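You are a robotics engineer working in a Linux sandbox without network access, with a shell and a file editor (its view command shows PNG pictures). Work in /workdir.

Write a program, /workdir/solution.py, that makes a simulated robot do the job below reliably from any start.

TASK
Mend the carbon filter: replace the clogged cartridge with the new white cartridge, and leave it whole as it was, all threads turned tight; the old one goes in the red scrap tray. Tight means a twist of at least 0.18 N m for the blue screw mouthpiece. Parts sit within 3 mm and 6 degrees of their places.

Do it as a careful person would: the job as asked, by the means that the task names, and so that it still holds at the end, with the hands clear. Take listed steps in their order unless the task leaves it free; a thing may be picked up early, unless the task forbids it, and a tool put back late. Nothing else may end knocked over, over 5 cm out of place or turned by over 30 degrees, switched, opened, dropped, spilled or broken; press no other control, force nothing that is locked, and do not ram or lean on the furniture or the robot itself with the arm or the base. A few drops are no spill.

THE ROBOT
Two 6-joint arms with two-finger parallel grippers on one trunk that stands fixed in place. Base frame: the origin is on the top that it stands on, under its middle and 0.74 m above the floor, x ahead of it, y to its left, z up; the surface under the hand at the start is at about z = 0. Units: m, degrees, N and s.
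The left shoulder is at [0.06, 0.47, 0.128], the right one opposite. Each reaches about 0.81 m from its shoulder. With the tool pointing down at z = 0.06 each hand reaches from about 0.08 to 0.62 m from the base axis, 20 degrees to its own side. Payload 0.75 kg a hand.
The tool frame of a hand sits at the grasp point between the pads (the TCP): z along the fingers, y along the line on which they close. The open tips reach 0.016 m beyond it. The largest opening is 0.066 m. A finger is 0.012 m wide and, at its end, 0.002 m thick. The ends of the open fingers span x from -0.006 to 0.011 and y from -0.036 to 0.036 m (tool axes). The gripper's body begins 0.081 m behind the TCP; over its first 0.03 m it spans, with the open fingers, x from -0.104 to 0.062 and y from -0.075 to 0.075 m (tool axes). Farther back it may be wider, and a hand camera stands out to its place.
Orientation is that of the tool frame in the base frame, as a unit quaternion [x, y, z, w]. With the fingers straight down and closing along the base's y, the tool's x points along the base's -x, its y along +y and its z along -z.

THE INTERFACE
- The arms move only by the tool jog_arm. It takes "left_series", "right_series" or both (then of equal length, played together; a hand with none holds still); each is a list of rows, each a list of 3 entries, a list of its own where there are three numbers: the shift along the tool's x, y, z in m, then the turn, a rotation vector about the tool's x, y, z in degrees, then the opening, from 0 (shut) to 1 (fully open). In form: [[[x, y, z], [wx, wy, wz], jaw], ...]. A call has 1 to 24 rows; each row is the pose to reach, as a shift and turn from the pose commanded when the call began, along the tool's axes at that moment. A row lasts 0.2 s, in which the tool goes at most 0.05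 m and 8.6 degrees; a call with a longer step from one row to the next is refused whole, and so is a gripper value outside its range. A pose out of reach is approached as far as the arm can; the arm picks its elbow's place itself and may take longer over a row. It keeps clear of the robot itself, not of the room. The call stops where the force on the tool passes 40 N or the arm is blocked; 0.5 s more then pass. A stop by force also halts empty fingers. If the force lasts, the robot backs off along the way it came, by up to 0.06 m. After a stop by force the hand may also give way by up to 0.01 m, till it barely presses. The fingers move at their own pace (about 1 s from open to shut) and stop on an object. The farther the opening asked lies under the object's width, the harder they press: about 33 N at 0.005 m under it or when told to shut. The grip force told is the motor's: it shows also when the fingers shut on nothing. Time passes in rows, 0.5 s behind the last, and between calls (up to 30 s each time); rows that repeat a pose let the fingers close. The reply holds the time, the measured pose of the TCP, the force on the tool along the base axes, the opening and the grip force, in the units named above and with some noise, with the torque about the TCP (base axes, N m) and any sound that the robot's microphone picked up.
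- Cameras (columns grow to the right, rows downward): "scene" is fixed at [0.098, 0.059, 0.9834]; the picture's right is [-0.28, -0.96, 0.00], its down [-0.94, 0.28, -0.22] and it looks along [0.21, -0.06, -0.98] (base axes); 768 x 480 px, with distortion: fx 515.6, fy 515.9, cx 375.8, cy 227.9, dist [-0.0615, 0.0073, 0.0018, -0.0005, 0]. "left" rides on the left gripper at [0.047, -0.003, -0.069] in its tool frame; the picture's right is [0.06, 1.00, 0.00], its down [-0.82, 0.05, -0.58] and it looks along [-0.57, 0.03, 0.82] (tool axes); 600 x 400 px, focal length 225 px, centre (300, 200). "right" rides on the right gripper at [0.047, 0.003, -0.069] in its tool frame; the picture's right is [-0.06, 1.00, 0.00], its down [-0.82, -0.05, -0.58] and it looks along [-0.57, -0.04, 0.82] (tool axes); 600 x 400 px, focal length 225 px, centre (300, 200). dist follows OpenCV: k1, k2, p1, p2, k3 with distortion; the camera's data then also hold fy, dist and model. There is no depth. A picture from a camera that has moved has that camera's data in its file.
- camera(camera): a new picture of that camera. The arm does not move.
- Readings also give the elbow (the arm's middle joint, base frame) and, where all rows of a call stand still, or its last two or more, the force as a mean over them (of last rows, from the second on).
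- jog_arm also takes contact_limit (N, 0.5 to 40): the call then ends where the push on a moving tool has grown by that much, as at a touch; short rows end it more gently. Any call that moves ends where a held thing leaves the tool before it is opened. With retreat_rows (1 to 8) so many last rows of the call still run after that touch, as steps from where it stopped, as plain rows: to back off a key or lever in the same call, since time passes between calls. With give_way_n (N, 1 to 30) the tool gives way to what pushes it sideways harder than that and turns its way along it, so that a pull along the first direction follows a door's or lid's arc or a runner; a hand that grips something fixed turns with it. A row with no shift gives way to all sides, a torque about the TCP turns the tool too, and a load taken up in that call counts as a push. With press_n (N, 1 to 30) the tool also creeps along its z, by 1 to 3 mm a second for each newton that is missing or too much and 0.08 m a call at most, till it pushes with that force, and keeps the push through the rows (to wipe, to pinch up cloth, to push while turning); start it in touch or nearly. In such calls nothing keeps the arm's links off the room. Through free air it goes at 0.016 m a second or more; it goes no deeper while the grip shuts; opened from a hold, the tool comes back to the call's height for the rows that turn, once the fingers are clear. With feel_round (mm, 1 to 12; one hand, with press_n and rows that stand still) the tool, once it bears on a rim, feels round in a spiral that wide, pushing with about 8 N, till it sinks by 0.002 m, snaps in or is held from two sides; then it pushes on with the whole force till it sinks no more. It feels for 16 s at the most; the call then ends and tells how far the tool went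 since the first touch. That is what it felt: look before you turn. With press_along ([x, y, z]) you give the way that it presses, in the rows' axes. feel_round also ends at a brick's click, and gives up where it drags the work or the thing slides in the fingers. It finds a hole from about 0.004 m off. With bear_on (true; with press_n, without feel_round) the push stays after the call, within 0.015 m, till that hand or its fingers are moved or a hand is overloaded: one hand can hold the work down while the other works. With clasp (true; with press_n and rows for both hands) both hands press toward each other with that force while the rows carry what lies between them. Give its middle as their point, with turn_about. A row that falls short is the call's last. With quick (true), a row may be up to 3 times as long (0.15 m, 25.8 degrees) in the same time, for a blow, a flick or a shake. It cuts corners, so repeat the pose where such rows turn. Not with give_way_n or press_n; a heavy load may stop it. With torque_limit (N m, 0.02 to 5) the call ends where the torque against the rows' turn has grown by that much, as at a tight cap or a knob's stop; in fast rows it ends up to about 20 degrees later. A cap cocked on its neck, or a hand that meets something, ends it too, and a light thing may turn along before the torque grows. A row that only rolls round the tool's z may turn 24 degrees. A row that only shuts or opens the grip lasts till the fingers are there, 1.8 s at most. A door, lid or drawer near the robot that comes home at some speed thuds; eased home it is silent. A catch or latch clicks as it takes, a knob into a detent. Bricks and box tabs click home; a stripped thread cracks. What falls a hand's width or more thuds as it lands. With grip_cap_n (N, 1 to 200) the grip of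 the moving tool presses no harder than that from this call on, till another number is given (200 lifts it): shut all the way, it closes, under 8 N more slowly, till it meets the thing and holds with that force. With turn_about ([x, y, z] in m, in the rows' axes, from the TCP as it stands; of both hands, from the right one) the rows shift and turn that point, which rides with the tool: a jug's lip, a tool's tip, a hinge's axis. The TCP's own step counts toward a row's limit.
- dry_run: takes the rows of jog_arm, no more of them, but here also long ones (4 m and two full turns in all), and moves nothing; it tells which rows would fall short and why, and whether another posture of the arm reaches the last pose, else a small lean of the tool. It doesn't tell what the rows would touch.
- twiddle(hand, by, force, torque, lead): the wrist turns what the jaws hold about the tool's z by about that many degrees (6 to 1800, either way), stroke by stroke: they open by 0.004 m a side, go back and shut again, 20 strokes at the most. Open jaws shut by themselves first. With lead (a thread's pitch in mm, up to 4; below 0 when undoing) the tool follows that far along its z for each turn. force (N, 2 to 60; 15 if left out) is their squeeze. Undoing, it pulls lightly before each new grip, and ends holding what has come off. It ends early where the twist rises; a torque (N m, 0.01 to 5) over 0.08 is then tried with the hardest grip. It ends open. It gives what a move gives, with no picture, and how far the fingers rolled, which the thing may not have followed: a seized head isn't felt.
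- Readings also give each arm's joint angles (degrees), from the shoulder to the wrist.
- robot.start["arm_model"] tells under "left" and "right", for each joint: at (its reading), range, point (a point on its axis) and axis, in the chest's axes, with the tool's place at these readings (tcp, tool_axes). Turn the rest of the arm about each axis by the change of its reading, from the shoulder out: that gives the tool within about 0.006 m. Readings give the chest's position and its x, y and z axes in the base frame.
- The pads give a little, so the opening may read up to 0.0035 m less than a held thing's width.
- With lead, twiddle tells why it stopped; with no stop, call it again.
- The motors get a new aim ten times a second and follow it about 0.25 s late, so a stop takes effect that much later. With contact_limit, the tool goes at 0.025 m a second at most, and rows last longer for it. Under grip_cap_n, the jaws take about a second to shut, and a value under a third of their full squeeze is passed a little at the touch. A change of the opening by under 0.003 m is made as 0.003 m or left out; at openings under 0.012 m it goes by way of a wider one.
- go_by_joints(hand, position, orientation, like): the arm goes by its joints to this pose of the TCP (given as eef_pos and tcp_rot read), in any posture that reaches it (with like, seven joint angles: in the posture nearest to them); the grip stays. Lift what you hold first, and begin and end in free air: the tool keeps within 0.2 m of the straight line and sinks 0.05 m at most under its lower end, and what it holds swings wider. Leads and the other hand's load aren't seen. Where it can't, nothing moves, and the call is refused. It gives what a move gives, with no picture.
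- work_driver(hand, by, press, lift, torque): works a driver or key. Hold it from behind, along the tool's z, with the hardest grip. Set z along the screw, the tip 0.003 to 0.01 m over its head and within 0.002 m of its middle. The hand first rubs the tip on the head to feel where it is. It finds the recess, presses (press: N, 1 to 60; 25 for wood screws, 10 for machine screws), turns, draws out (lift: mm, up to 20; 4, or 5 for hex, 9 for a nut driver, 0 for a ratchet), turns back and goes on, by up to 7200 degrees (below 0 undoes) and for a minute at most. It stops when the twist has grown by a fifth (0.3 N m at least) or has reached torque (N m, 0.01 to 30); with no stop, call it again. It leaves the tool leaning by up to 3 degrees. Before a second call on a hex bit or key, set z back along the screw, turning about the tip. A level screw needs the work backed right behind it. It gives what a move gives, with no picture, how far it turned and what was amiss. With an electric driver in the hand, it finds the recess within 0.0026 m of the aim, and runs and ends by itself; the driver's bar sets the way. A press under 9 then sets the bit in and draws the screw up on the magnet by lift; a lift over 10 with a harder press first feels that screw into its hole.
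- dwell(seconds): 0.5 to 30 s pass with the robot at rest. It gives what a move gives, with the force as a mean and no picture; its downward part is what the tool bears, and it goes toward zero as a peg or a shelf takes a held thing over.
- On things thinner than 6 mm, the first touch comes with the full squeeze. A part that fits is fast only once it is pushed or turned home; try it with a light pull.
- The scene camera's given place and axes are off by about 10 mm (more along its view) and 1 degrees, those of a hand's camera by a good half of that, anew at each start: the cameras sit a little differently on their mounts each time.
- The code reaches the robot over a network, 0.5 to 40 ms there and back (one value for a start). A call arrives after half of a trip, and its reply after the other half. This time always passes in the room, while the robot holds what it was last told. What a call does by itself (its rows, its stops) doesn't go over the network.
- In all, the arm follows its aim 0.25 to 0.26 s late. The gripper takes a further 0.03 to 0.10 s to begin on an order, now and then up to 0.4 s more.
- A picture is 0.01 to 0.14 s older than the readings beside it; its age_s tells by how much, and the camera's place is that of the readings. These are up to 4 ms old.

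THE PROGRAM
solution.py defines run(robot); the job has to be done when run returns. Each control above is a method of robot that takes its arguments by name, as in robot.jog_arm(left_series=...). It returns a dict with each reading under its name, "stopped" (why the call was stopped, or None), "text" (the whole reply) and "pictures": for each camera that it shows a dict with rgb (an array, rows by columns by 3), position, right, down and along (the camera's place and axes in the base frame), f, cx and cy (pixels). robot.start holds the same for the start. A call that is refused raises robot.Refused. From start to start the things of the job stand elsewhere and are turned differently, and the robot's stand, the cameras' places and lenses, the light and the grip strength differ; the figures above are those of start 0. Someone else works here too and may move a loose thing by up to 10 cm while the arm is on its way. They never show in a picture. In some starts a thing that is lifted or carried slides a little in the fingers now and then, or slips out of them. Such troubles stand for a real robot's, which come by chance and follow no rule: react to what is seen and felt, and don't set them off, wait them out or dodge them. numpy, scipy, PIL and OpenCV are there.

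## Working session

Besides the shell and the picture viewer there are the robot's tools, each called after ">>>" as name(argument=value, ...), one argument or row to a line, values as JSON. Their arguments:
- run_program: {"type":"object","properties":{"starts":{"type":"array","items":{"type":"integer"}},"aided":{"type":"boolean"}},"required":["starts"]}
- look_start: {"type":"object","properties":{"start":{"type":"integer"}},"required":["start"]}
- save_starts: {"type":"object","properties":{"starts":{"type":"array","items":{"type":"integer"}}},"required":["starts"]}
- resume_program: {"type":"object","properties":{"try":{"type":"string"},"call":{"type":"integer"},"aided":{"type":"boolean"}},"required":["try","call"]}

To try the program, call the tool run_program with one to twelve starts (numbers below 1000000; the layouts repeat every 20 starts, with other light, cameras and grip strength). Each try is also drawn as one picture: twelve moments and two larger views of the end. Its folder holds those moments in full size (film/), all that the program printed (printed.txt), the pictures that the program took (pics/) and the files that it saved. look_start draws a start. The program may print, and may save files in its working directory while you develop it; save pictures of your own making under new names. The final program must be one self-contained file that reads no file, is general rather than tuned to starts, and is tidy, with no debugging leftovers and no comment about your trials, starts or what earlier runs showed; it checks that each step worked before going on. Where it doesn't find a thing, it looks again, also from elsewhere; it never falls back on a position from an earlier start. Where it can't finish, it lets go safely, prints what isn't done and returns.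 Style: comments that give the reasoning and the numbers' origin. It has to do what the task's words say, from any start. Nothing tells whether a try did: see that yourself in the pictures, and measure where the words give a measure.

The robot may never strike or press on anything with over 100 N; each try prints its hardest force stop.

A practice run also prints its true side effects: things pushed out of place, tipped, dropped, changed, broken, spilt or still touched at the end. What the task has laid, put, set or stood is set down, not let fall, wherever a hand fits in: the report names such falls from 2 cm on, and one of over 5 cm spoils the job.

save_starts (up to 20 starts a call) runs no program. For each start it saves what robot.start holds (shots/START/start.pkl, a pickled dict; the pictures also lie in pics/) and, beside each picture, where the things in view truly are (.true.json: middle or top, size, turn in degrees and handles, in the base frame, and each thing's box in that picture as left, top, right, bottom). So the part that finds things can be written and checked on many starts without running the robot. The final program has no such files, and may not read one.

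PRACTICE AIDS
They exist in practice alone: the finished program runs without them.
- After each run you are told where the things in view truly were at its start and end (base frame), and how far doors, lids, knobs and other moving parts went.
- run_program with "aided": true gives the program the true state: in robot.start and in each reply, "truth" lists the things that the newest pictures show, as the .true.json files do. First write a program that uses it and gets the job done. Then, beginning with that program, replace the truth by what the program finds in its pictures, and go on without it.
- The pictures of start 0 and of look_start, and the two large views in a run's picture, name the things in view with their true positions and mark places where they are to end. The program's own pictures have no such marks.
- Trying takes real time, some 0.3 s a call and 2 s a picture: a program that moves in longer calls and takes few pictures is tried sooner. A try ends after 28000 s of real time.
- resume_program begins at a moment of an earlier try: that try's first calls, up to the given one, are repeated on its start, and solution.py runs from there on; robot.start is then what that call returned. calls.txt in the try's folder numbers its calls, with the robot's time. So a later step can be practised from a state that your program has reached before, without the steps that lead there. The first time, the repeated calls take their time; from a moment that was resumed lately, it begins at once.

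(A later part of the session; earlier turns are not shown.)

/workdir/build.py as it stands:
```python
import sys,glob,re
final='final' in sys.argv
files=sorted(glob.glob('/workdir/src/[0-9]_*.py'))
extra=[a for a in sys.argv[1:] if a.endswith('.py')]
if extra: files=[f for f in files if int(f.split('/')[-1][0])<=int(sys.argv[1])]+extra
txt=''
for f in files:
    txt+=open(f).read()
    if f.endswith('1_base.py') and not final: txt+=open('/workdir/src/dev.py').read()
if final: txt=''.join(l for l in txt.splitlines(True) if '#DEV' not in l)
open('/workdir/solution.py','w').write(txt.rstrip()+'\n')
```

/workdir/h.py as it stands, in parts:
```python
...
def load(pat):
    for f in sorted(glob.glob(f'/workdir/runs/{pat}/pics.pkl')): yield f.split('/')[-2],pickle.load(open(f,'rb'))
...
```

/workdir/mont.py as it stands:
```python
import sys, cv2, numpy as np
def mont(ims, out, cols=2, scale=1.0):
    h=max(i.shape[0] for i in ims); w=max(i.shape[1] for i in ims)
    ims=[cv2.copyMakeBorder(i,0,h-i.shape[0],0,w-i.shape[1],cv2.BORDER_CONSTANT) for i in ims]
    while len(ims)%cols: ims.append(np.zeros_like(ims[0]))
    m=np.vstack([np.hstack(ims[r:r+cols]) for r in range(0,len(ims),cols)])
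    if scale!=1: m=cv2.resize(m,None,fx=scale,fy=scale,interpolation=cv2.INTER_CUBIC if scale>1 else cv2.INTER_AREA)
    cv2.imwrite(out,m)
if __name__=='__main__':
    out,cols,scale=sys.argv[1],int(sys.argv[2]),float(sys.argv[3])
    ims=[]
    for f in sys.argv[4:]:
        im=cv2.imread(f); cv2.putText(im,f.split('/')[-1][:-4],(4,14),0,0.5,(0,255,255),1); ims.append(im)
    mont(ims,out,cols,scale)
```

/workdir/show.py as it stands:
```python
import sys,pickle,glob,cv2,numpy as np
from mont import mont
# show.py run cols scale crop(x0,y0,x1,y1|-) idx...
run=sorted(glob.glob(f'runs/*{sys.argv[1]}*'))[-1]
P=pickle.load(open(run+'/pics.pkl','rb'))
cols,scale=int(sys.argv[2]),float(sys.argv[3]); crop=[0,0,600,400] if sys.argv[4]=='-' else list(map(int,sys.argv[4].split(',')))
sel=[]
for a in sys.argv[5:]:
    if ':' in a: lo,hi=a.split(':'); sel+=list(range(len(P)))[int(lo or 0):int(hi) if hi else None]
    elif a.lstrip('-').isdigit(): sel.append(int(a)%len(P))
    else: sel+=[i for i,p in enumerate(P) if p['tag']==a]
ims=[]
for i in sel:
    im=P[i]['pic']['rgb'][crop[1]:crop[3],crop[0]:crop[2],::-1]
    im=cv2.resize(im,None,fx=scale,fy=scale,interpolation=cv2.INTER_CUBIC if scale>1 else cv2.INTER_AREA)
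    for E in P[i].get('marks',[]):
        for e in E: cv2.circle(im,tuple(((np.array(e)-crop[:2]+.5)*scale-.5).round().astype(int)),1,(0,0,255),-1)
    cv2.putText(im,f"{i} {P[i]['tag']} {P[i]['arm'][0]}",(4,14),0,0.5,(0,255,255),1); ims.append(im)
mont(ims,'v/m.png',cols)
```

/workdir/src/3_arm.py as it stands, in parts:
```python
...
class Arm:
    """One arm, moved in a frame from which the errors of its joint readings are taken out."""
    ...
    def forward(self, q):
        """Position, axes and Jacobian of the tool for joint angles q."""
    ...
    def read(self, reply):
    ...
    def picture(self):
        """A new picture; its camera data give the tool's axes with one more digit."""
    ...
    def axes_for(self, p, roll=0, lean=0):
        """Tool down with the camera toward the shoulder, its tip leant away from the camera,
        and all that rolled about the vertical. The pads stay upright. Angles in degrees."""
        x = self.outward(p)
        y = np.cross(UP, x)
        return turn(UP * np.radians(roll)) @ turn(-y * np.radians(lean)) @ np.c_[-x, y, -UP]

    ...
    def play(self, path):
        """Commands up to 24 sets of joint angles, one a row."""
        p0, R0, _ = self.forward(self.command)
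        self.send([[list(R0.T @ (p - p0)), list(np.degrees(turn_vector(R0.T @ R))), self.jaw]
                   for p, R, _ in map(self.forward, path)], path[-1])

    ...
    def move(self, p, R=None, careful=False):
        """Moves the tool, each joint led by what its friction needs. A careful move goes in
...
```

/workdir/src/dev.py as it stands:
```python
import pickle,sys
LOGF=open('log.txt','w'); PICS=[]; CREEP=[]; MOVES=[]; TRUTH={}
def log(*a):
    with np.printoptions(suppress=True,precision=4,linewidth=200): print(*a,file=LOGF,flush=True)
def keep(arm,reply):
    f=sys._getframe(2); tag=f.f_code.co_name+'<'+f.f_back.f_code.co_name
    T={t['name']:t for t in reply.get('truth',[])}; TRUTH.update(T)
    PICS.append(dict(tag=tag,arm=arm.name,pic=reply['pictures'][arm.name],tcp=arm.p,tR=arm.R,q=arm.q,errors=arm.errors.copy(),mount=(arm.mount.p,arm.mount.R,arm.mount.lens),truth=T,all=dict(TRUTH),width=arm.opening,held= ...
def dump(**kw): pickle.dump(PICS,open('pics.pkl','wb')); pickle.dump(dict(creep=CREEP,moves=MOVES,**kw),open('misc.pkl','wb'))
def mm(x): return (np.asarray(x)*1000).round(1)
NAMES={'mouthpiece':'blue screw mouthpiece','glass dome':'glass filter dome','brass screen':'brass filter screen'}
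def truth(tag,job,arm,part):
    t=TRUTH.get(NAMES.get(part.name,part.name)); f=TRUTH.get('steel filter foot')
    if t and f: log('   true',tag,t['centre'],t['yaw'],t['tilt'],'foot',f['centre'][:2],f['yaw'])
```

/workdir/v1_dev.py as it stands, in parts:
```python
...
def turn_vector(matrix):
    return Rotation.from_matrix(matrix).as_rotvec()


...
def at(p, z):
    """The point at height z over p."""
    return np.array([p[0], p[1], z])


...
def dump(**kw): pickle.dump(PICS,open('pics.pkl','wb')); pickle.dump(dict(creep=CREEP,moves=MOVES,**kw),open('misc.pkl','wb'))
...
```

>>> run_program(
  starts=[0,1,4,11,13,14],
  aided=true,
)

```text
start 0: the program ran to its end; ended at 1462 s after 1127 calls; force stops 0; side effects: none; picture: runs/027_start0/film.png
truly, at the start (base frame, m): white cartridge middle [0.273, -0.193, 0.031], turned 171.0 degrees; glass filter dome middle [0.355, 0.052, 0.065], turned -90.0 degrees; blue screw mouthpiece middle [0.355, 0.052, 0.121], turned -90.0 degrees; scrap top [0.315, 0.287, 0.015], turned -90.0 degrees; steel filter foot middle [0.366, 0.052, 0.064], turned -90.0 degrees; red scrap tray middle [0.315, 0.287, 0.02], turned -90.0 degrees; green work board middle [0.465, 0.052, 0.006], turned -90.0 degrees; filter leaflet middle [0.622, 0.052, 0.144], turned -90.0 degrees
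truly, at the end (base frame, m): glass filter dome middle [0.351, 0.055, 0.065], turned -94.0 degrees; blue screw mouthpiece middle [0.352, 0.055, 0.121], turned -134.0 degrees; clogged cartridge middle [0.315, 0.284, 0.035], turned -71.0 degrees; scrap top [0.315, 0.287, 0.015], turned -90.0 degrees; red scrap tray middle [0.315, 0.287, 0.02], turned -90.0 degrees; steel filter foot middle [0.363, 0.054, 0.064], turned -95.0 degrees; green work board middle [0.465, 0.052, 0.006], turned -90.0 degrees; filter leaflet middle [0.622, 0.052, 0.144], turned -90.0 degrees
Starting a step anew: the filter is not to be seen.
The filter is mended.

start 1: the program ran to its end; ended at 1859 s after 1311 calls; force stops 0; side effects: none; picture: runs/027_start1/film.png
truly, at the start (base frame, m): white cartridge middle [0.228, -0.262, 0.031], turned -54.0 degrees; glass filter dome middle [0.255, 0.002, 0.065], turned -90.0 degrees; blue screw mouthpiece middle [0.255, 0.002, 0.121], turned -90.0 degrees; scrap top [0.215, 0.237, 0.015], turned -90.0 degrees; filter leaflet middle [0.522, 0.002, 0.144], turned -90.0 degrees; steel filter foot middle [0.266, 0.002, 0.064], turned -90.0 degrees; green work board middle [0.365, 0.002, 0.006], turned -90.0 degrees; red scrap tray middle [0.215, 0.237, 0.02], turned -90.0 degrees
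truly, at the end (base frame, m): white cartridge middle [0.255, 0.0, 0.051], turned -43.0 degrees; brass filter screen middle [0.255, 0.0, 0.079], turned -94.0 degrees; glass filter dome middle [0.256, 0.001, 0.065], turned -94.0 degrees; blue screw mouthpiece middle [0.255, 0.0, 0.121], turned -145.0 degrees; clogged cartridge middle [0.218, 0.237, 0.035], turned -76.0 degrees; scrap top [0.215, 0.237, 0.015], turned -90.0 degrees; red scrap tray middle [0.215, 0.237, 0.02], turned -90.0 degrees; filter leaflet middle [0.522, 0.002, 0.144], turned -90.0 degrees; green work board middle [0.365, 0.002, 0.006], turned -90.0 degrees; steel filter foot middle [0.267, -0.001, 0.064], turned -95.0 degrees
Starting a step anew: the brass screen does not go down.
The filter is mended.

start 4: the program ran to its end; ended at 1772 s after 1218 calls; force stops 0; side effects: none; picture: runs/027_start4/film.png
truly, at the start (base frame, m): white cartridge middle [0.25, -0.306, 0.031], turned 14.0 degrees; glass filter dome middle [0.305, -0.048, 0.065], turned -90.0 degrees; blue screw mouthpiece middle [0.305, -0.048, 0.121], turned -90.0 degrees; scrap top [0.265, 0.187, 0.015], turned -90.0 degrees; steel filter foot middle [0.316, -0.048, 0.064], turned -90.0 degrees; red scrap tray middle [0.265, 0.187, 0.02], turned -90.0 degrees; green work board middle [0.415, -0.048, 0.006], turned -90.0 degrees; filter leaflet middle [0.572, -0.048, 0.144], turned -90.0 degrees
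truly, at the end (base frame, m): white cartridge middle [0.303, -0.054, 0.051], turned 21.0 degrees; brass filter screen middle [0.303, -0.054, 0.079], turned -110.0 degrees; glass filter dome middle [0.304, -0.054, 0.065], turned -104.0 degrees; blue screw mouthpiece middle [0.303, -0.055, 0.121], turned -141.0 degrees; clogged cartridge middle [0.265, 0.185, 0.035], turned -74.0 degrees; scrap top [0.265, 0.187, 0.015], turned -90.0 degrees; red scrap tray middle [0.265, 0.187, 0.02], turned -90.0 degrees; steel filter foot middle [0.314, -0.057, 0.064], turned -102.0 degrees; filter leaflet middle [0.572, -0.048, 0.144], turned -90.0 degrees; green work board middle [0.415, -0.048, 0.006], turned -90.0 degrees
Starting a step anew: the brass screen is not in the fingers.
The filter is mended.

start 11: the program ran to its end; ended at 2213 s after 1417 calls; force stops 0; side effects: none; picture: runs/027_start11/film.png
truly, at the start (base frame, m): white cartridge middle [0.412, -0.191, 0.031], turned 82.0 degrees; glass filter dome middle [0.355, 0.002, 0.065], turned -90.0 degrees; blue screw mouthpiece middle [0.355, 0.002, 0.121], turned -90.0 degrees; scrap top [0.315, 0.237, 0.015], turned -90.0 degrees; steel filter foot middle [0.366, 0.002, 0.064], turned -90.0 degrees; red scrap tray middle [0.315, 0.237, 0.02], turned -90.0 degrees; green work board middle [0.465, 0.002, 0.006], turned -90.0 degrees; filter leaflet middle [0.622, 0.002, 0.144], turned -90.0 degrees
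truly, at the end (base frame, m): glass filter dome middle [0.354, 0.005, 0.065], turned -85.0 degrees; blue screw mouthpiece middle [0.353, 0.005, 0.121], turned -9.0 degrees; clogged cartridge middle [0.315, 0.233, 0.035], turned -64.0 degrees; scrap top [0.315, 0.237, 0.015], turned -90.0 degrees; red scrap tray middle [0.315, 0.237, 0.02], turned -90.0 degrees; steel filter foot middle [0.364, 0.006, 0.064], turned -84.0 degrees; green work board middle [0.465, 0.002, 0.006], turned -90.0 degrees; filter leaflet middle [0.622, 0.002, 0.144], turned -90.0 degrees
The filter is mended.

start 13: the program ran to its end; ended at 1729 s after 1200 calls; force stops 0; side effects: none; picture: runs/027_start13/film.png
truly, at the start (base frame, m): white cartridge middle [0.127, -0.202, 0.031], turned 10.0 degrees; glass filter dome middle [0.255, 0.002, 0.065], turned -90.0 degrees; blue screw mouthpiece middle [0.255, 0.002, 0.121], turned -90.0 degrees; scrap top [0.215, 0.237, 0.015], turned -90.0 degrees; red scrap tray middle [0.215, 0.237, 0.02], turned -90.0 degrees; steel filter foot middle [0.266, 0.002, 0.064], turned -90.0 degrees; filter leaflet middle [0.522, 0.002, 0.144], turned -90.0 degrees; green work board middle [0.365, 0.002, 0.006], turned -90.0 degrees
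truly, at the end (base frame, m): glass filter dome middle [0.25, 0.008, 0.065], turned -96.0 degrees; blue screw mouthpiece middle [0.25, 0.008, 0.121], turned -1.0 degrees; clogged cartridge middle [0.216, 0.234, 0.035], turned -76.0 degrees; scrap top [0.215, 0.237, 0.015], turned -90.0 degrees; red scrap tray middle [0.215, 0.237, 0.02], turned -90.0 degrees; filter leaflet middle [0.522, 0.002, 0.144], turned -90.0 degrees; green work board middle [0.365, 0.002, 0.006], turned -90.0 degrees; steel filter foot middle [0.261, 0.007, 0.064], turned -95.0 degrees
Starting a step anew: the white cartridge is not where it was.
The filter is mended.

start 14: the program ran to its end; ended at 589 s after 446 calls; force stops 0; side effects: cf old is still touched; picture: runs/027_start14/film.png
truly, at the start (base frame, m): white cartridge middle [0.267, -0.275, 0.031], turned -29.0 degrees; glass filter dome middle [0.355, -0.098, 0.065], turned -90.0 degrees; blue screw mouthpiece middle [0.355, -0.098, 0.121], turned -90.0 degrees; scrap top [0.315, 0.137, 0.015], turned -90.0 degrees; steel filter foot middle [0.366, -0.098, 0.064], turned -90.0 degrees; red scrap tray middle [0.315, 0.137, 0.02], turned -90.0 degrees; green work board middle [0.465, -0.098, 0.006], turned -90.0 degrees; filter leaflet middle [0.622, -0.098, 0.144], turned -90.0 degrees
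truly, at the end (base frame, m): white cartridge middle [0.267, -0.275, 0.031], turned -29.0 degrees; brass filter screen middle [0.256, -0.017, 0.019], turned -75.0 degrees; glass filter dome middle [0.353, -0.229, 0.049], turned -102.0 degrees; blue screw mouthpiece middle [0.256, -0.179, 0.029], turned 27.0 degrees; clogged cartridge middle [0.378, -0.33, 0.244], turned -116.0 degrees; scrap top [0.315, 0.137, 0.015], turned -90.0 degrees; red scrap tray middle [0.315, 0.137, 0.02], turned -90.0 degrees; steel filter foot middle [0.366, -0.098, 0.064], turned -89.0 degrees; green work board middle [0.465, -0.098, 0.006], turned -90.0 degrees; filter leaflet middle [0.622, -0.098, 0.144], turned -90.0 degrees; wand dock middle [0.454, 0.685, 0.069], turned -90.0 degrees
Starting a step anew: the clogged cartridge does not go down.
Starting a step anew: a place is out of reach of the right arm.
Starting a step anew: a place is out of reach of the right arm.
Starting a step anew: a place is out of reach of the right arm.
Starting a step anew: a place is out of reach of the right arm.
Starting a step anew: a place is out of reach of the right arm.
Starting a step anew: a place is out of reach of the right arm.
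Starting a step anew: a place is out of reach of the right arm.
Starting a step anew: a place is out of reach of the right arm.
Starting a step anew: a place is out of reach of the right arm.
Not done: the clogged cartridge could not be brought in the scrap tray.
```

```bash
cd /workdir && python3 rep.py 027 | grep -v "out of reach"; echo; grep -B14 -m1 RETRY runs/027_start0/log.txt | cut -c1-150; echo; grep -B12 -m1 RETRY runs/027_start1/log.txt | cut -c1-150; echo;  grep -B12 -m1 RETRY runs/027_start4/log.txt | cut -c1-150; echo;  grep -B14 -m1 RETRY runs/027_start14/log.txt | cut -c1-150
```

```text
027_start0 legs 10 creeps 48 entered [ -6.6  -9.6 -11.2  -5.4] ['[0.21 0.31 0.36]']
       RETRY the filter is not to be seen 491.4 [0.3525 0.0481 0.0618]
       look_for clogged cartridge [0.352  0.0489 0.18  ] [ 0.2665 -0.0144  0.006 ] 0.29
       look_for clogged cartridge [0.452  0.0489 0.22  ] [ 0.7016 -0.1684  0.0109] 0.33
       look_for clogged cartridge [0.3829 0.144  0.22  ] [ 0.2683 -0.0038  0.0077] 0.43
       look_for clogged cartridge [0.2711 0.1077 0.22  ] [ 0.2548 -0.002   0.0107] 0.33
       look_for clogged cartridge [ 0.2711 -0.0098  0.22  ] [0.2702 0.1973 0.0115] 0.33
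       look_for clogged cartridge [ 0.3829 -0.0462  0.22  ] [0.282  0.1933 0.0117] 0.25
       look_for clogged cartridge [0.352  0.2689 0.25  ] [ 0.2586 -0.0044  0.0103] 0.19
       look_for clogged cartridge [0.1965 0.2045 0.25  ] [0.2397 0.0012 0.0095] 0.47
       look_for clogged cartridge [0.132  0.0489 0.25  ] [ 0.1514 -0.3506  0.0111] 0.24
       look_for clogged cartridge [ 0.1965 -0.1066  0.25  ] [0.0303 0.0236 0.0107] 0.19
       look_for clogged cartridge [ 0.352  -0.1711  0.25  ] [ 0.2638 -0.051   0.0113] 0.19
027_start1 legs 9 creeps 95 entered [-10.   -6.1  -6.7  -4.6  -4.6] ['[0.2  0.2  0.28 0.28 0.32]']
       RETRY the brass screen does not go down 1095.7 [ 0.2531 -0.0019  0.1203]
027_start4 legs 8 creeps 97 entered [-7.9 -6.9 -7.  -5.2] ['[0.24 0.3  0.28]']
       STOP right stopped in row 9 (right hand): the held thing left the tool; the commanded pose is now the measured one False [0.2051 0.0296 0.1518]
       RETRY the brass screen is not in the fingers 457.5 [0.2051 0.0296 0.1518]
       look_for brass screen [ 0.3046 -0.0486  0.18  ] [0.2035 0.0303 0.0124] 1.0
027_start11 legs 8 creeps 148 entered [-8.9 -6.2 -5.8 -5.6] ['[0.28 0.31]']
027_start13 legs 9 creeps 89 entered [-7.  -6.5 -9.7 -5.5] ['[0.23 0.25 0.33]']
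       RETRY the white cartridge is not where it was 676.8 [ 0.1192 -0.202   0.0793]
       look_for white cartridge [ 0.1194 -0.2024  0.18  ] [ 0.1566 -0.2477  0.0128] 0.98
027_start14 legs 4 creeps 12 entered [] []
       RETRY the clogged cartridge does not go down 581.5 [0.3652 0.0343 0.0444]
entered 21 xy 50/90/100 [1.  1.6 2.3] z [-11.2  -9.7  -6.6  -5.2  -4.6] q 
foot 180 xy 50/90/100 [0.4 1.5 3.3] z [0. 0. 0. 0. 0.] q [41. 45. 59.]
lower 53 xy 50/90/100 [1.1 2.8 4.4] z [-1.3 -0.8  0.4  3.6 30.2] q 
place 64 xy 50/90/100 [ 0.4  2.4 13. ] z [-1.4 -1.  -0.2  0.6  0.9] q [ 1.  82.3 98. ]
settle n [ 2.  7. 14.] angle [0.4 0.8 2.2]

  place glass dome [-0.2 -1.2 -0.2] 1.0
BRING brass screen aside left [0.352  0.0492 0.071 ] [ 0.2521 -0.0306  0.011 ] t 413.6 lean 0.0 roll [np.float64(-0.0), np.float64(0.0)]
  foot [ 0.3 -0.   0. ] 0.88 63
  settle 0 [-0.5  0.3 -1.1] [-0.5  0.4 -1.2] 0.25
  foot [-0.   0.4  0. ] 0.69 38
  settle 0 [-0.4  0.2  0.8] [-0.2 -0.2  0.7] 0.2
  held brass screen 0.0164 0.84 [ 0.6 -0.1 -0. ] [ 0.5  0.2 18.8]
  hand brass screen 1.0 1.0  [-0.  -0.1 -0.2] [-0.6 -0.1  0. ]
  hand brass screen 1.0 1.0  [-0.2 -0.1  0. ] [-0.2 -0.2 -0. ]
  lower brass screen [ 0.7 -0.2  0.3]
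  place brass screen [ 1.1 -0.3 -0.4] 1.0
BRING clogged cartridge in the scrap tray left [0.3523 0.0496 0.031 ] [0.315  0.2838 0.015 ] t 466.9 lean 0.0 roll [np.float64(0.0), np.float64(-0.0)]
  foot [-0.2 -0.6  0. ] 0.9 65
  settle 0 [-0.3 -0.8 -0.2] [-0.3 -0.7 -0.3] 0.13
RETRY the filter is not to be seen 491.4 [0.3525 0.0481 0.0618]

  hand brass screen 1.0 1.0  [0.  0.2 0.2] [-1.  -0.2  0. ]
   true aim [0.255, 0.002, 0.129] -89.0 0 foot [0.267, 0.002] -89.0
  sink 10.5 12.0 11.5
  foot [-0.2 -0.4  0. ] 0.68 40
  hand brass screen 1.0 1.0  [0.  0.2 0.1] [-0.9 -0.1  0. ]
  entered brass screen [ 0.8 -0.8 -6.1]
  hand brass screen 1.0 1.0  [0.  0.2 0.1] [-0.9 -0.1  0. ]
  hand brass screen 1.0 1.0  [0.1 0.2 0.1] [-0.8 -0.1  0. ]
  lower brass screen [ 0.7 -0.8 30.2]
  hand brass screen 1.0 1.0  [0.  0.2 0.2] [-0.8 -0.1  0. ]
  hand brass screen 1.0 1.0  [0.1 0.2 0.2] [-1. -0.  0.]
  lower brass screen [ 0.7 -0.7 29.4]
RETRY the brass screen does not go down 1095.7 [ 0.2531 -0.0019  0.1203]

  held glass dome 0.056 0.92 [-1.   0.5 -0. ] [-0.9  0.5 57.3]
  hand glass dome 0.92 0.93  [ 0.3  0.1 -0. ] [-0.2 -0.1 -0. ]
  hand glass dome 0.91 0.93  [ 0.3  0.1 -0.1] [-0.1 -0.1 -0. ]
  lower glass dome [ 0.1 -1.2 -0.7]
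  place glass dome [ 0.9 -1.4 -0.5] 1.0
BRING brass screen aside right [ 0.3038 -0.0497  0.071 ] [0.2045 0.0304 0.011 ] t 421.0 lean 4.0 roll [np.float64(-0.0), np.float64(-60.0)]
  foot [0.6 0.7 0. ] 0.85 61
  settle 0 [0.1 0.5 1.2] [0.3 0.9 1. ] 0.42
  foot [0.3 0.4 0. ] 0.73 40
  settle 0 [0.8 0.6 0. ] [0.7 0.6 0. ] 0.32
  held brass screen 0.0158 0.83 [-0.6 -0.6  0.3] [-0.7 -0.7 19.6]
STOP right stopped in row 9 (right hand): the held thing left the tool; the commanded pose is now the measured one False [0.2051 0.0296 0.1518]
RETRY the brass screen is not in the fingers 457.5 [0.2051 0.0296 0.1518]

  lower brass screen [0.6 1.3 0.8]
  place brass screen [0.6 1.5 0.7] 1.0
BRING clogged cartridge in the scrap tray right [ 0.3521 -0.0974  0.031 ] [0.3618 0.0309 0.011 ] t 485.7 lean 6.0 roll [np.float64(-0.0), np.float64(3
  foot [-0.9 -1.   0. ] 0.85 52
  settle 2 [-1.9 -1.4 -1.2] [ 1.   0.3 -0.2] 0.6
  foot [0.8 1.  0. ] 0.46 25
  settle 2 [ 1.4  1.8 -0.1] [ 0.3  0.1 -0.1] 0.7
  held clogged cartridge 0.0407 0.51 [-0.8 -0.7  0.2] [-0.2  0.2 30.2]
  hand clogged cartridge 0.81 0.81  [ 1.2  0.2 -0.6] [-0.1  0.1  0. ]
  hand clogged cartridge 0.82 0.83  [ 1.3  0.2 -0.7] [-0.1  0.1  0. ]
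  lower clogged cartridge [2.4 1.2 4.2]
  hand clogged cartridge 0.83 0.83  [-0.   0.1 -0. ] [ 0.1 -0.1 -0. ]
  hand clogged cartridge 0.81 0.82  [ 0.1 -0.  -0. ] [-0.2  0.   0. ]
  lower clogged cartridge [3.8 2.3 3.7]
RETRY the clogged cartridge does not go down 581.5 [0.3652 0.0343 0.0444]
```

```bash
cd /workdir && python3 - <<'EOF'
from h import *
for run,P in load('027_*'):
    last=None; out=[]
    for i,p in enumerate(P):
        t=p['truth'].get('steel filter foot')
        if not t: continue
        k=np.r_[np.array(t['centre'][:2])*1000,t['yaw']]
        if last is not None and np.abs(k-last).max()>1.1: out.append(f"{int(p['time'])}s {p['tag'][:22]} {(p['held'] or '')[:6]} {(k-last).astype(int)}"); last=k
        if last is None: last=k
    print(run,' | '.join(out))
run,P=next(load('027_start14'))
for p in P[-5:]: print(p['tag'],p['tcp']*1000,p['truth'].get('clogged cartridge'))
EOF
grep "mouth \[\|settle" runs/027_start4/log.txt | tail -42 | cut -c1-100
```

```text
027_start0 1325s see_mouthpiece<swing_b  [-2  1 -2] | 1377s see_mouthpiece<swing_b  [-1  0 -2]
027_start1 1609s see_mouthpiece<swing_b  [ 1 -2 -1] | 1734s see_mouthpiece<swing_b  [ 0 -1 -2]
027_start11 212s see_mouthpiece<swing_b  [0 4 9] | 1875s see_mouthpiece<swing_b  [-1 -1  2] | 1974s see_mouthpiece<swing_b  [ 0  0 -3] | 2107s see_mouthpiece<swing_b  [-1  1 -2]
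027_start13 223s see_mouthpiece<swing_b  [1 2 2] | 1507s see_mouthpiece<swing_b  [-2  1 -1] | 1525s see_mouthpiece<swing_b  [ 0  2 -3] | 1534s see_mouthpiece<swing_b  [-2 -1  0] | 1576s see_mouthpiece<swing_b  [-1  1 -2]
027_start14 
027_start4 1530s see_mouthpiece<swing_b  [ 1 -3 -3] | 1556s see_mouthpiece<swing_b  [-1 -2 -3] | 1582s see_mouthpiece<swing_b  [-1 -2 -2] | 1616s see_mouthpiece<swing_b  [ 0 -2 -1] | 1744s see_mouthpiece<swing_b  [-1  0 -3]
pick<bring [351.78 -97.19  61.25] {'name': 'clogged cartridge', 'centre': [0.355, -0.098, 0.051], 'size': [0.042, 0.042, 0.04], 'yaw': -89.0, 'tilt': 0, 'foot_top_z': [0.031, 0.071]}
lower<set_down [362.26  30.82  81.06] {'name': 'clogged cartridge', 'centre': [0.366, 0.03, 0.07], 'size': [0.042, 0.042, 0.04], 'yaw': -52.0, 'tilt': 0, 'foot_top_z': [0.05, 0.091]}
lower<set_down [364.    33.29  44.84] {'name': 'clogged cartridge', 'centre': [0.368, 0.033, 0.034], 'size': [0.042, 0.042, 0.04], 'yaw': -52.0, 'tilt': 0, 'foot_top_z': [0.014, 0.054]}
lower<set_down [364.    33.29  44.84] {'name': 'clogged cartridge', 'centre': [0.368, 0.033, 0.034], 'size': [0.042, 0.042, 0.04], 'yaw': -52.0, 'tilt': 0, 'foot_top_z': [0.014, 0.055]}
lower<set_down [365.25  34.32  44.41] {'name': 'clogged cartridge', 'centre': [0.37, 0.034, 0.034], 'size': [0.042, 0.042, 0.04], 'yaw': -52.0, 'tilt': 1, 'foot_top_z': [0.014, 0.054]}
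  settle 5 [-0.2  2.6 -5.4] [ 0.   0.5 -1.3] 0.63
  settle 14 [ 2.9 -4.8 -0.2] [ 3.3 -4.   0.8] 2.24
  settle 4 [ 1.7 -0.5  1. ] [ 0.5 -0.7  0. ] 0.32
  settle 13 [-2.8  2.   1.9] [-1.1  1.  -0.2] 2.19
  settle 2 [ 0.9  0.2 -1.4] [ 0.5  0.8 -0.5] 0.16
  settle 1 [-0.2  0.7 -0.5] [-0.1 -0.2 -0.1] 0.18
  settle 0 [-0.2  0.4 -1. ] [-0.2  0.4 -1. ] 0.64
  settle 0 [ 0.6 -0.5 -1.4] [ 0.6 -0.7 -1.6] 0.23
  settle 0 [ 0.4 -0.2  1.4] [ 0.4 -0.1  1.5] 0.21
  settle 7 [ 2.1 -0.9  1.1] [ 0.8 -1.  -0.1] 1.06
  settle 0 [0.2 0.4 2.2] [0.1 0.4 2.2] 0.4
  settle 2 [-0.5 -0.9  3.1] [-1.1 -0.4  0.3] 1.21
  settle 5 [-0.8 -0.9 -1.5] [-0.1  0.1 -0.3] 0.25
  settle 0 [ 0.6 -0.5  0.6] [ 0.6 -0.6  0.6] 0.36
  settle 3 [ 1.1 -0.9  0.8] [ 0.6 -0.8 -0.2] 0.28
  settle 3 [-1.2  1.2  0.3] [-1.1 -0.5 -1.8] 0.39
  settle 13 [ 0.6  0.9 -0.2] [ 0.  -0.  -0.4] 0.13
  settle 2 [-0.7 -1.1 -0.3] [-0.2 -0.5 -0.3] 0.13
  settle 2 [ 0.4  0.5 -0.3] [-0.2 -0.   0.2] 0.29
  settle 0 [0.1 1.3 2. ] [0.1 1.8 2. ] 1.12
  mouth [ -1.4   0.2 110.6] 0.84 124.1
  settle 2 [-1.4  0.2  0.4] [-0.3 -0.2 -0.4] 1.09
  mouth [ -0.   -0.5 110.7] 0.83 124.9
  mouth [  0.1  -1.  109.8] 0.86 124.6
  mouth [  0.1  -1.1 109.9] 0.84 124.6
  settle 2 [ 0.1 -1.1 -0.1] [ 0.1 -0.3 -0.1] 1.19
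  mouth [ -0.6  -1.5 109.2] 0.82 123.7
  mouth [ -0.7  -1.7 109.2] 0.83 123.7
  settle 2 [-0.7 -1.7  0.8] [-0.1  0.1  0.4] 1.03
  mouth [ -0.5  -1.4 108.5] 0.84 123.2
  mouth [ -0.6  -1.4 108.5] 0.84 123.2
  settle 2 [-0.6 -1.4  1.3] [-0.1 -0.4  0.5] 0.9
  mouth [ -1.   -2.3 107.3] 0.82 124.6
  mouth [ -1.   -2.3 107.3] 0.83 124.6
  settle 3 [-1.  -2.3 -0.1] [0.2 0.1 0.5] 0.85
  mouth [ -0.3  -0.2 106.8] 0.84 124.0
  mouth [ -1.   -0.7 105.9] 0.8 124.0
  mouth [ -0.3  -0.6 105.9] 0.82 124.0
  settle 3 [-0.3 -0.6  0.5] [ 0.  -0.1 -0.1] 0.77
  mouth [ -0.4  -0.2 105. ] 0.82 124.5
  mouth [ -0.6  -0.2 104.2] 0.83 124.3
  mouth [ -0.6  -0.  103. ] 0.83 123.4
```

```bash
cd /workdir && python3 show.py 027_start14 2 1 - -4 -1 && python3 - <<'EOF'
import cv2
a=cv2.imread('/workdir/v/m.png'); f=cv2.imread('/workdir/runs/027_start14/film.png'); print(f.shape)
import glob; fs=sorted(glob.glob('/workdir/runs/027_start14/film/*')); print(fs)
from mont import mont
mont([a[:,:600],a[:,600:]]+[cv2.resize(cv2.imread(x),(600,375)) for x in fs[-4:-2]],'/workdir/v/m.png',2)
import pickle,numpy as np
np.set_printoptions(suppress=True,precision=2,linewidth=200)
M=pickle.load(open('/workdir/runs/027_start14/misc.pkl','rb'))['moves']
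for m in M[-7:]: print(m[0],m[1],np.degrees(m[2]),np.degrees(m[3]),m[4]*1000,np.degrees(m[5]))
EOF
```

```text
(1000, 1280, 3)
['/workdir/runs/027_start14/film/00_0s.png', '/workdir/runs/027_start14/film/01_25s.png', '/workdir/runs/027_start14/film/02_56s.png', '/workdir/runs/027_start14/film/03_82s.png', '/workdir/runs/027_start14/film/04_106s.png', '/workdir/runs/027_start14/film/05_138s.png', '/workdir/runs/027_start14/film/06_190s.png', '/workdir/runs/027_start14/film/07_239s.png', '/workdir/runs/027_start14/film/08_303s.png', '/workdir/runs/027_start14/film/09_375s.png', '/workdir/runs/027_start14/film/10_492s.png', '/workdir/runs/027_start14/film/11_589s.png']
right False [ 0.    0.43  5.76 -0.19 -6.13  0.48] [-0.05 -0.05  0.28  0.05 -0.15 -0.03] [-0.66 -0.35 -1.1 ] [-0.01 -0.3  -0.19  0.22  0.1  -0.25]
right True [  0.     4.38  10.09  -0.24 -15.02   0.  ] [-0.19  0.35 -0.57  0.43  0.53 -0.05] [ 0.57  0.74 -0.11] [ 0.05 -0.29 -0.05  0.22  0.   -0.34]
right True [ -0.08  -4.6  -13.02   0.12  18.23   0.  ] [-0.07 -0.    0.15  0.35 -0.32 -0.21] [-0.21  0.78 -0.74] [-0.    0.04 -0.3   0.02  0.21 -0.24]
right False [  6.94  23.94 -39.47   0.29   9.36  -0.2 ] [ 0.04  0.    0.35  0.15 -0.67  0.33] [-0.25  1.81 -1.6 ] [ 0.01 -0.45 -0.53  0.02  0.23 -0.24]
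right False [ -1.08   5.84   5.6    3.53  -5.48 -31.06] [-0.05  0.38  0.24  0.28 -0.29  0.04] [-0.42  0.08 -5.08] [ 0.01 -0.51 -0.6   0.12  0.23 -0.23]
right True [ 0.    1.59  5.07  0.13 -6.35 -0.21] [ 0.    0.17  0.8   0.11 -0.4   0.03] [-2.24 -1.09 -6.01] [ 0.01 -0.57 -0.6   0.12  0.23 -0.23]
right True [ 0.    0.27  1.23  0.13 -1.    0.  ] [ 0.02  0.2   1.25  0.21 -0.55  0.12] [-3.37 -2.03 -8.8 ] [ 0.01 -0.55 -0.6   0.12  0.23 -0.23]
```

View /workdir/v/m.png

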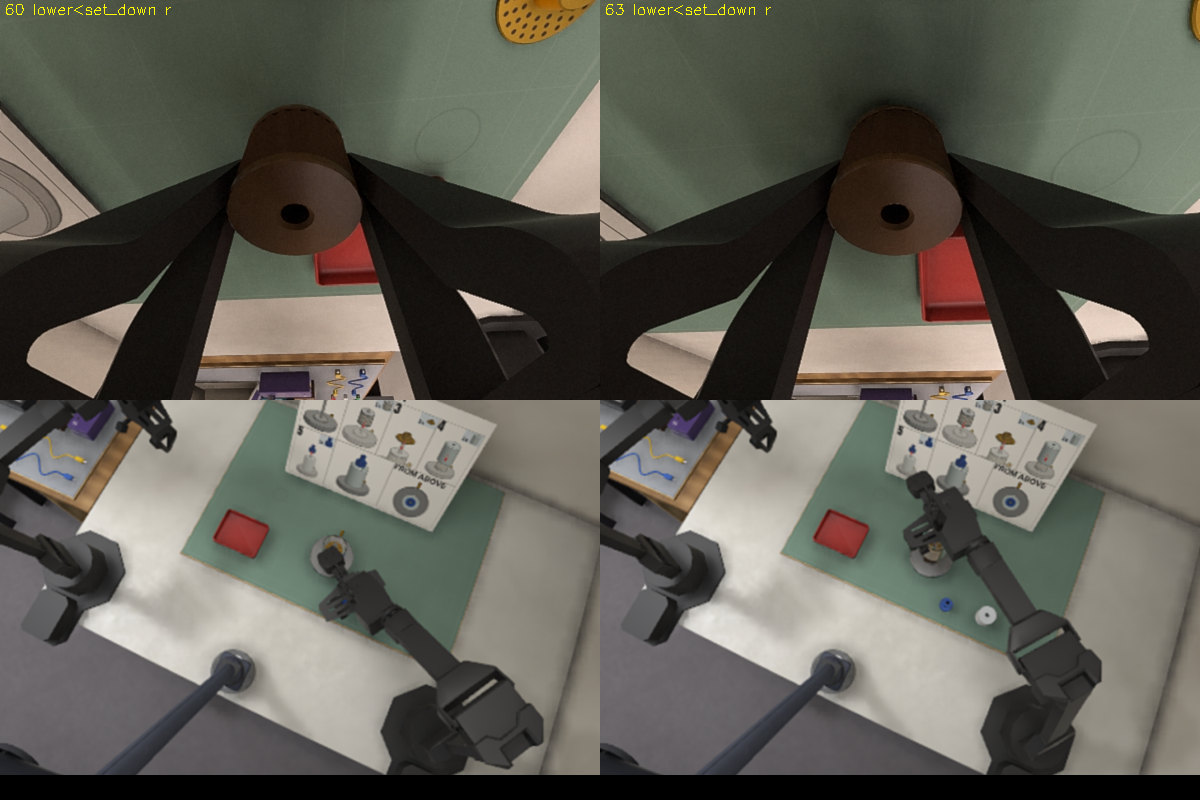

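```bash
cd /workdir && cat > src/probe.py <<'EOF'
def run(robot):
    L,R=Arm(robot,'left'),Arm(robot,'right'); rec=[]
    def hold(X):
        for k in range(3): X.read(robot.dwell(seconds=30))
        X.picture(); rec.append(dict(arm=X.name,q=X.q.copy(),cmd=X.command.copy(),F=X.forward(X.q),C=X.forward(X.command),force=X.reading['wrist_force']))
    for X in (L,R):
        rec.append(dict(arm=X.name,start=X.forward(X.q),q=X.q.copy()))
    for X in (L,R): X.play([X.command])
    for X in (L,R): hold(X)
    for X in (L,R): X.move(np.array([.38,.33*X.side,.25]))
    for X in (L,R):
        for p,roll,lean in (([.3,.07,.18],0,0),([.2,.25,.08],0,0),([.36,-.03,.18],30,20),([.36,.0,.165],0,6),([.3,.07,.18],-110,0),([.3,.07,.18],110,0),([.38,.33,.25],0,0)):
            p=np.array(p)*[1,X.side,1]
            X.move(at(p,.18)); X.move(p,X.axes_for(p,roll,lean)); hold(X); X.move(at(p,.19))
    pickle.dump(rec,open('rec.pkl','wb'))
EOF
python3 build.py 3 src/probe.py
```

```text
(no output)
```

>>> run_program(
  starts=[14,3],
  aided=true,
)

```text
start 14: the program ran to its end; ended at 1613 s after 154 calls; force stops 0; side effects: none; picture: runs/028_start14/film.png
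truly, at the start (base frame, m): white cartridge middle [0.267, -0.275, 0.031], turned -29.0 degrees; glass filter dome middle [0.355, -0.098, 0.065], turned -90.0 degrees; blue screw mouthpiece middle [0.355, -0.098, 0.121], turned -90.0 degrees; scrap top [0.315, 0.137, 0.015], turned -90.0 degrees; steel filter foot middle [0.366, -0.098, 0.064], turned -90.0 degrees; red scrap tray middle [0.315, 0.137, 0.02], turned -90.0 degrees; green work board middle [0.465, -0.098, 0.006], turned -90.0 degrees; filter leaflet middle [0.622, -0.098, 0.144], turned -90.0 degrees
truly, at the end (base frame, m): white cartridge middle [0.267, -0.275, 0.031], turned -29.0 degrees; glass filter dome middle [0.355, -0.098, 0.065], turned -90.0 degrees; blue screw mouthpiece middle [0.355, -0.098, 0.121], turned -90.0 degrees; scrap top [0.315, 0.137, 0.015], turned -90.0 degrees; red scrap tray middle [0.315, 0.137, 0.02], turned -90.0 degrees; steel filter foot middle [0.366, -0.098, 0.064], turned -90.0 degrees; green work board middle [0.465, -0.098, 0.006], turned -90.0 degrees; filter leaflet middle [0.622, -0.098, 0.144], turned -90.0 degrees; wand dock middle [0.454, 0.685, 0.069], turned -90.0 degrees

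start 3: the program ran to its end; ended at 1616 s after 154 calls; force stops 0; side effects: none; picture: runs/028_start3/film.png
truly, at the start (base frame, m): white cartridge middle [0.344, -0.114, 0.031], turned -152.0 degrees; glass filter dome middle [0.305, 0.052, 0.065], turned -90.0 degrees; blue screw mouthpiece middle [0.305, 0.052, 0.121], turned -90.0 degrees; scrap top [0.265, 0.287, 0.015], turned -90.0 degrees; steel filter foot middle [0.316, 0.052, 0.064], turned -90.0 degrees; red scrap tray middle [0.265, 0.287, 0.02], turned -90.0 degrees; green work board middle [0.415, 0.052, 0.006], turned -90.0 degrees; filter leaflet middle [0.572, 0.052, 0.144], turned -90.0 degrees
truly, at the end (base frame, m): white cartridge middle [0.344, -0.114, 0.031], turned -152.0 degrees; glass filter dome middle [0.305, 0.052, 0.065], turned -90.0 degrees; blue screw mouthpiece middle [0.305, 0.052, 0.121], turned -90.0 degrees; scrap top [0.265, 0.287, 0.015], turned -90.0 degrees; red scrap tray middle [0.265, 0.287, 0.02], turned -90.0 degrees; steel filter foot middle [0.316, 0.052, 0.064], turned -90.0 degrees; green work board middle [0.415, 0.052, 0.006], turned -90.0 degrees; filter leaflet middle [0.572, 0.052, 0.144], turned -90.0 degrees
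```

```bash
cd /workdir && cat > t15.py <<'EOF'
from h import *
for s in (14,3):
  R=pickle.load(open(f'runs/028_start{s}/rec.pkl','rb'))
  for a in ('left','right'):
    r=[x for x in R if x['arm']==a]; print(s,a,'start tilt',np.degrees(turn_vector(r[0]['start'][1]@np.diag([-1,1,-1]))),'drift',np.degrees(r[1]['q']-r[0]['q'])); r=r[1:]
    Y=np.array([x['cmd']-x['q'] for x in r]); print(np.degrees(Y))
    A=[]
    for x in r:
        p,_,J=x['F']; T=np.eye(6); d=p-r[0]['F'][0]; T[:3,3:]=-np.array([[0,-d[2],d[1]],[d[2],0,-d[0]],[-d[1],d[0],0]]); A.append(np.linalg.solve(J,T))
    A=np.array(A); I=np.tile(np.eye(6),(len(r),1,1))
    for n,M in (('joint',I),('rigid',A),('both',np.concatenate([A,I],2))):
        c=np.linalg.lstsq(M.reshape(-1,M.shape[2]),Y.ravel(),rcond=None)[0]; print('  ',n,'rms',np.degrees((Y-M@c).std(0)), (c[:3]*1000,np.degrees(c[3:])) if n!='joint' else '')
EOF
python3 t15.py
```

```text
14 left start tilt [ 0.69  0.34 -0.  ] drift [-0.07  0.   -0.04  0.07 -0.04 -0.09]
[[ 0.07 -0.    0.04 -0.07  0.04  0.09]
 [ 0.08  0.44 -0.57 -0.15  0.37  0.23]
 [ 0.29  0.63 -0.24 -0.13  0.38  0.44]
 [ 0.03  0.32 -1.01 -0.17  0.56  0.1 ]
 [ 0.02 -0.2   0.33 -0.27 -0.42  0.12]
 [ 0.11  0.35 -0.6  -0.35  0.48  0.23]
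 [ 0.25  0.18 -0.11 -0.37 -0.02  0.17]
 [ 0.76  0.11  0.07 -0.8  -0.08  0.69]]
   joint rms [0.23 0.25 0.41 0.22 0.31 0.19] 
   rigid rms [0.15 0.28 0.41 0.18 0.31 0.1 ] (array([-0.33, -1.08, -2.56]), array([ 0.42, -0.01,  0.1 ]))
   both rms [0.13 0.18 0.3  0.1  0.24 0.08] (array([ -1.06,  -2.94, -10.  ]), array([ 0.77,  0.88,  0.18, -0.11, -0.6 , -0.83, -0.56,  0.45, -0.24]))
14 right start tilt [-0.34  0.46  0.11] drift [ 0.06 -0.21  0.31  0.03 -0.17  0.13]
[[-0.06  0.21 -0.31 -0.03  0.17 -0.13]
 [-0.02 -0.41  0.43  0.05 -0.39  0.15]
 [-0.01  0.12 -0.13 -0.01  0.39  0.13]
 [-0.   -0.77  1.08  0.19 -1.01 -0.03]
 [ 0.09 -0.36 -0.13  0.09 -0.12 -0.05]
 [-0.2  -0.38  0.26  0.45 -0.34 -0.3 ]
 [-0.09 -0.37  0.14  0.36 -0.21 -0.26]
 [ 0.24  0.07 -0.38 -0.35  0.29  0.02]]
   joint rms [0.12 0.31 0.45 0.23 0.42 0.15] 
   rigid rms [0.14 0.27 0.37 0.21 0.34 0.17] (array([-0.54, -0.75,  0.06]), array([-0.06,  0.12,  0.08]))
   both rms [0.09 0.31 0.35 0.14 0.27 0.16] (array([-0.3 , -0.63, -1.74]), array([-0.71,  0.48, -0.01, -0.01, -0.42, -0.14,  0.13, -0.54, -0.07]))
3 left start tilt [ 0.46  0.34 -0.  ] drift [-0.12 -0.01  0.07  0.08  0.01 -0.04]
[[ 0.12  0.01 -0.07 -0.08 -0.01  0.04]
 [ 0.04 -0.41  0.19  0.05 -0.25  0.03]
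 [ 0.08  0.36 -0.17 -0.    0.02  0.06]
 [-0.04 -0.82  0.68  0.15 -0.65  0.07]
 [-0.   -0.83  0.46  0.1  -0.33  0.23]
 [-0.12 -0.34  0.05  0.25 -0.05 -0.03]
 [-0.12 -0.46  0.3   0.3  -0.24 -0.07]
 [ 0.38 -0.22  0.18 -0.5  -0.13  0.17]]
   joint rms [0.15 0.37 0.26 0.23 0.2  0.09] 
   rigid rms [0.18 0.32 0.16 0.24 0.15 0.11] (array([-0.85,  0.59,  0.08]), array([-0.03, -0.  , -0.04]))
   both rms [0.08 0.23 0.18 0.1  0.14 0.11] (array([ 0.91, -0.9 , -8.13]), array([ 0.66,  0.63, -0.07,  0.07, -0.98, -0.66, -0.08,  0.41,  0.14]))
3 right start tilt [-0.69  0.34  0.11] drift [-0.03  0.03 -0.08 -0.08  0.2  -0.04]
[[ 0.03 -0.03  0.08  0.08 -0.2   0.04]
 [ 0.03  0.13 -0.12  0.06 -0.05  0.01]
 [ 0.22  0.65 -0.33 -0.22  0.24  0.26]
 [ 0.14  0.46 -1.22 -0.12  0.83  0.19]
 [ 0.14 -0.44  0.63 -0.22 -0.48  0.07]
 [ 0.04  0.12 -0.09 -0.06 -0.09 -0.04]
 [ 0.03  0.18 -0.11 -0.04 -0.14  0.08]
 [ 0.72  0.26 -0.17 -0.66  0.05  0.33]]
   joint rms [0.22 0.3  0.48 0.22 0.36 0.12] 
   rigid rms [0.17 0.31 0.48 0.18 0.36 0.09] (array([-0.56,  0.96, -2.19]), array([-0.29, -0.  ,  0.12]))
   both rms [0.08 0.26 0.46 0.09 0.35 0.12] (array([ 0.75,  1.9 , -8.73]), array([-0.76,  0.53,  0.08,  0.09, -0.67, -0.47, -0.14,  0.25,  0.12]))
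```

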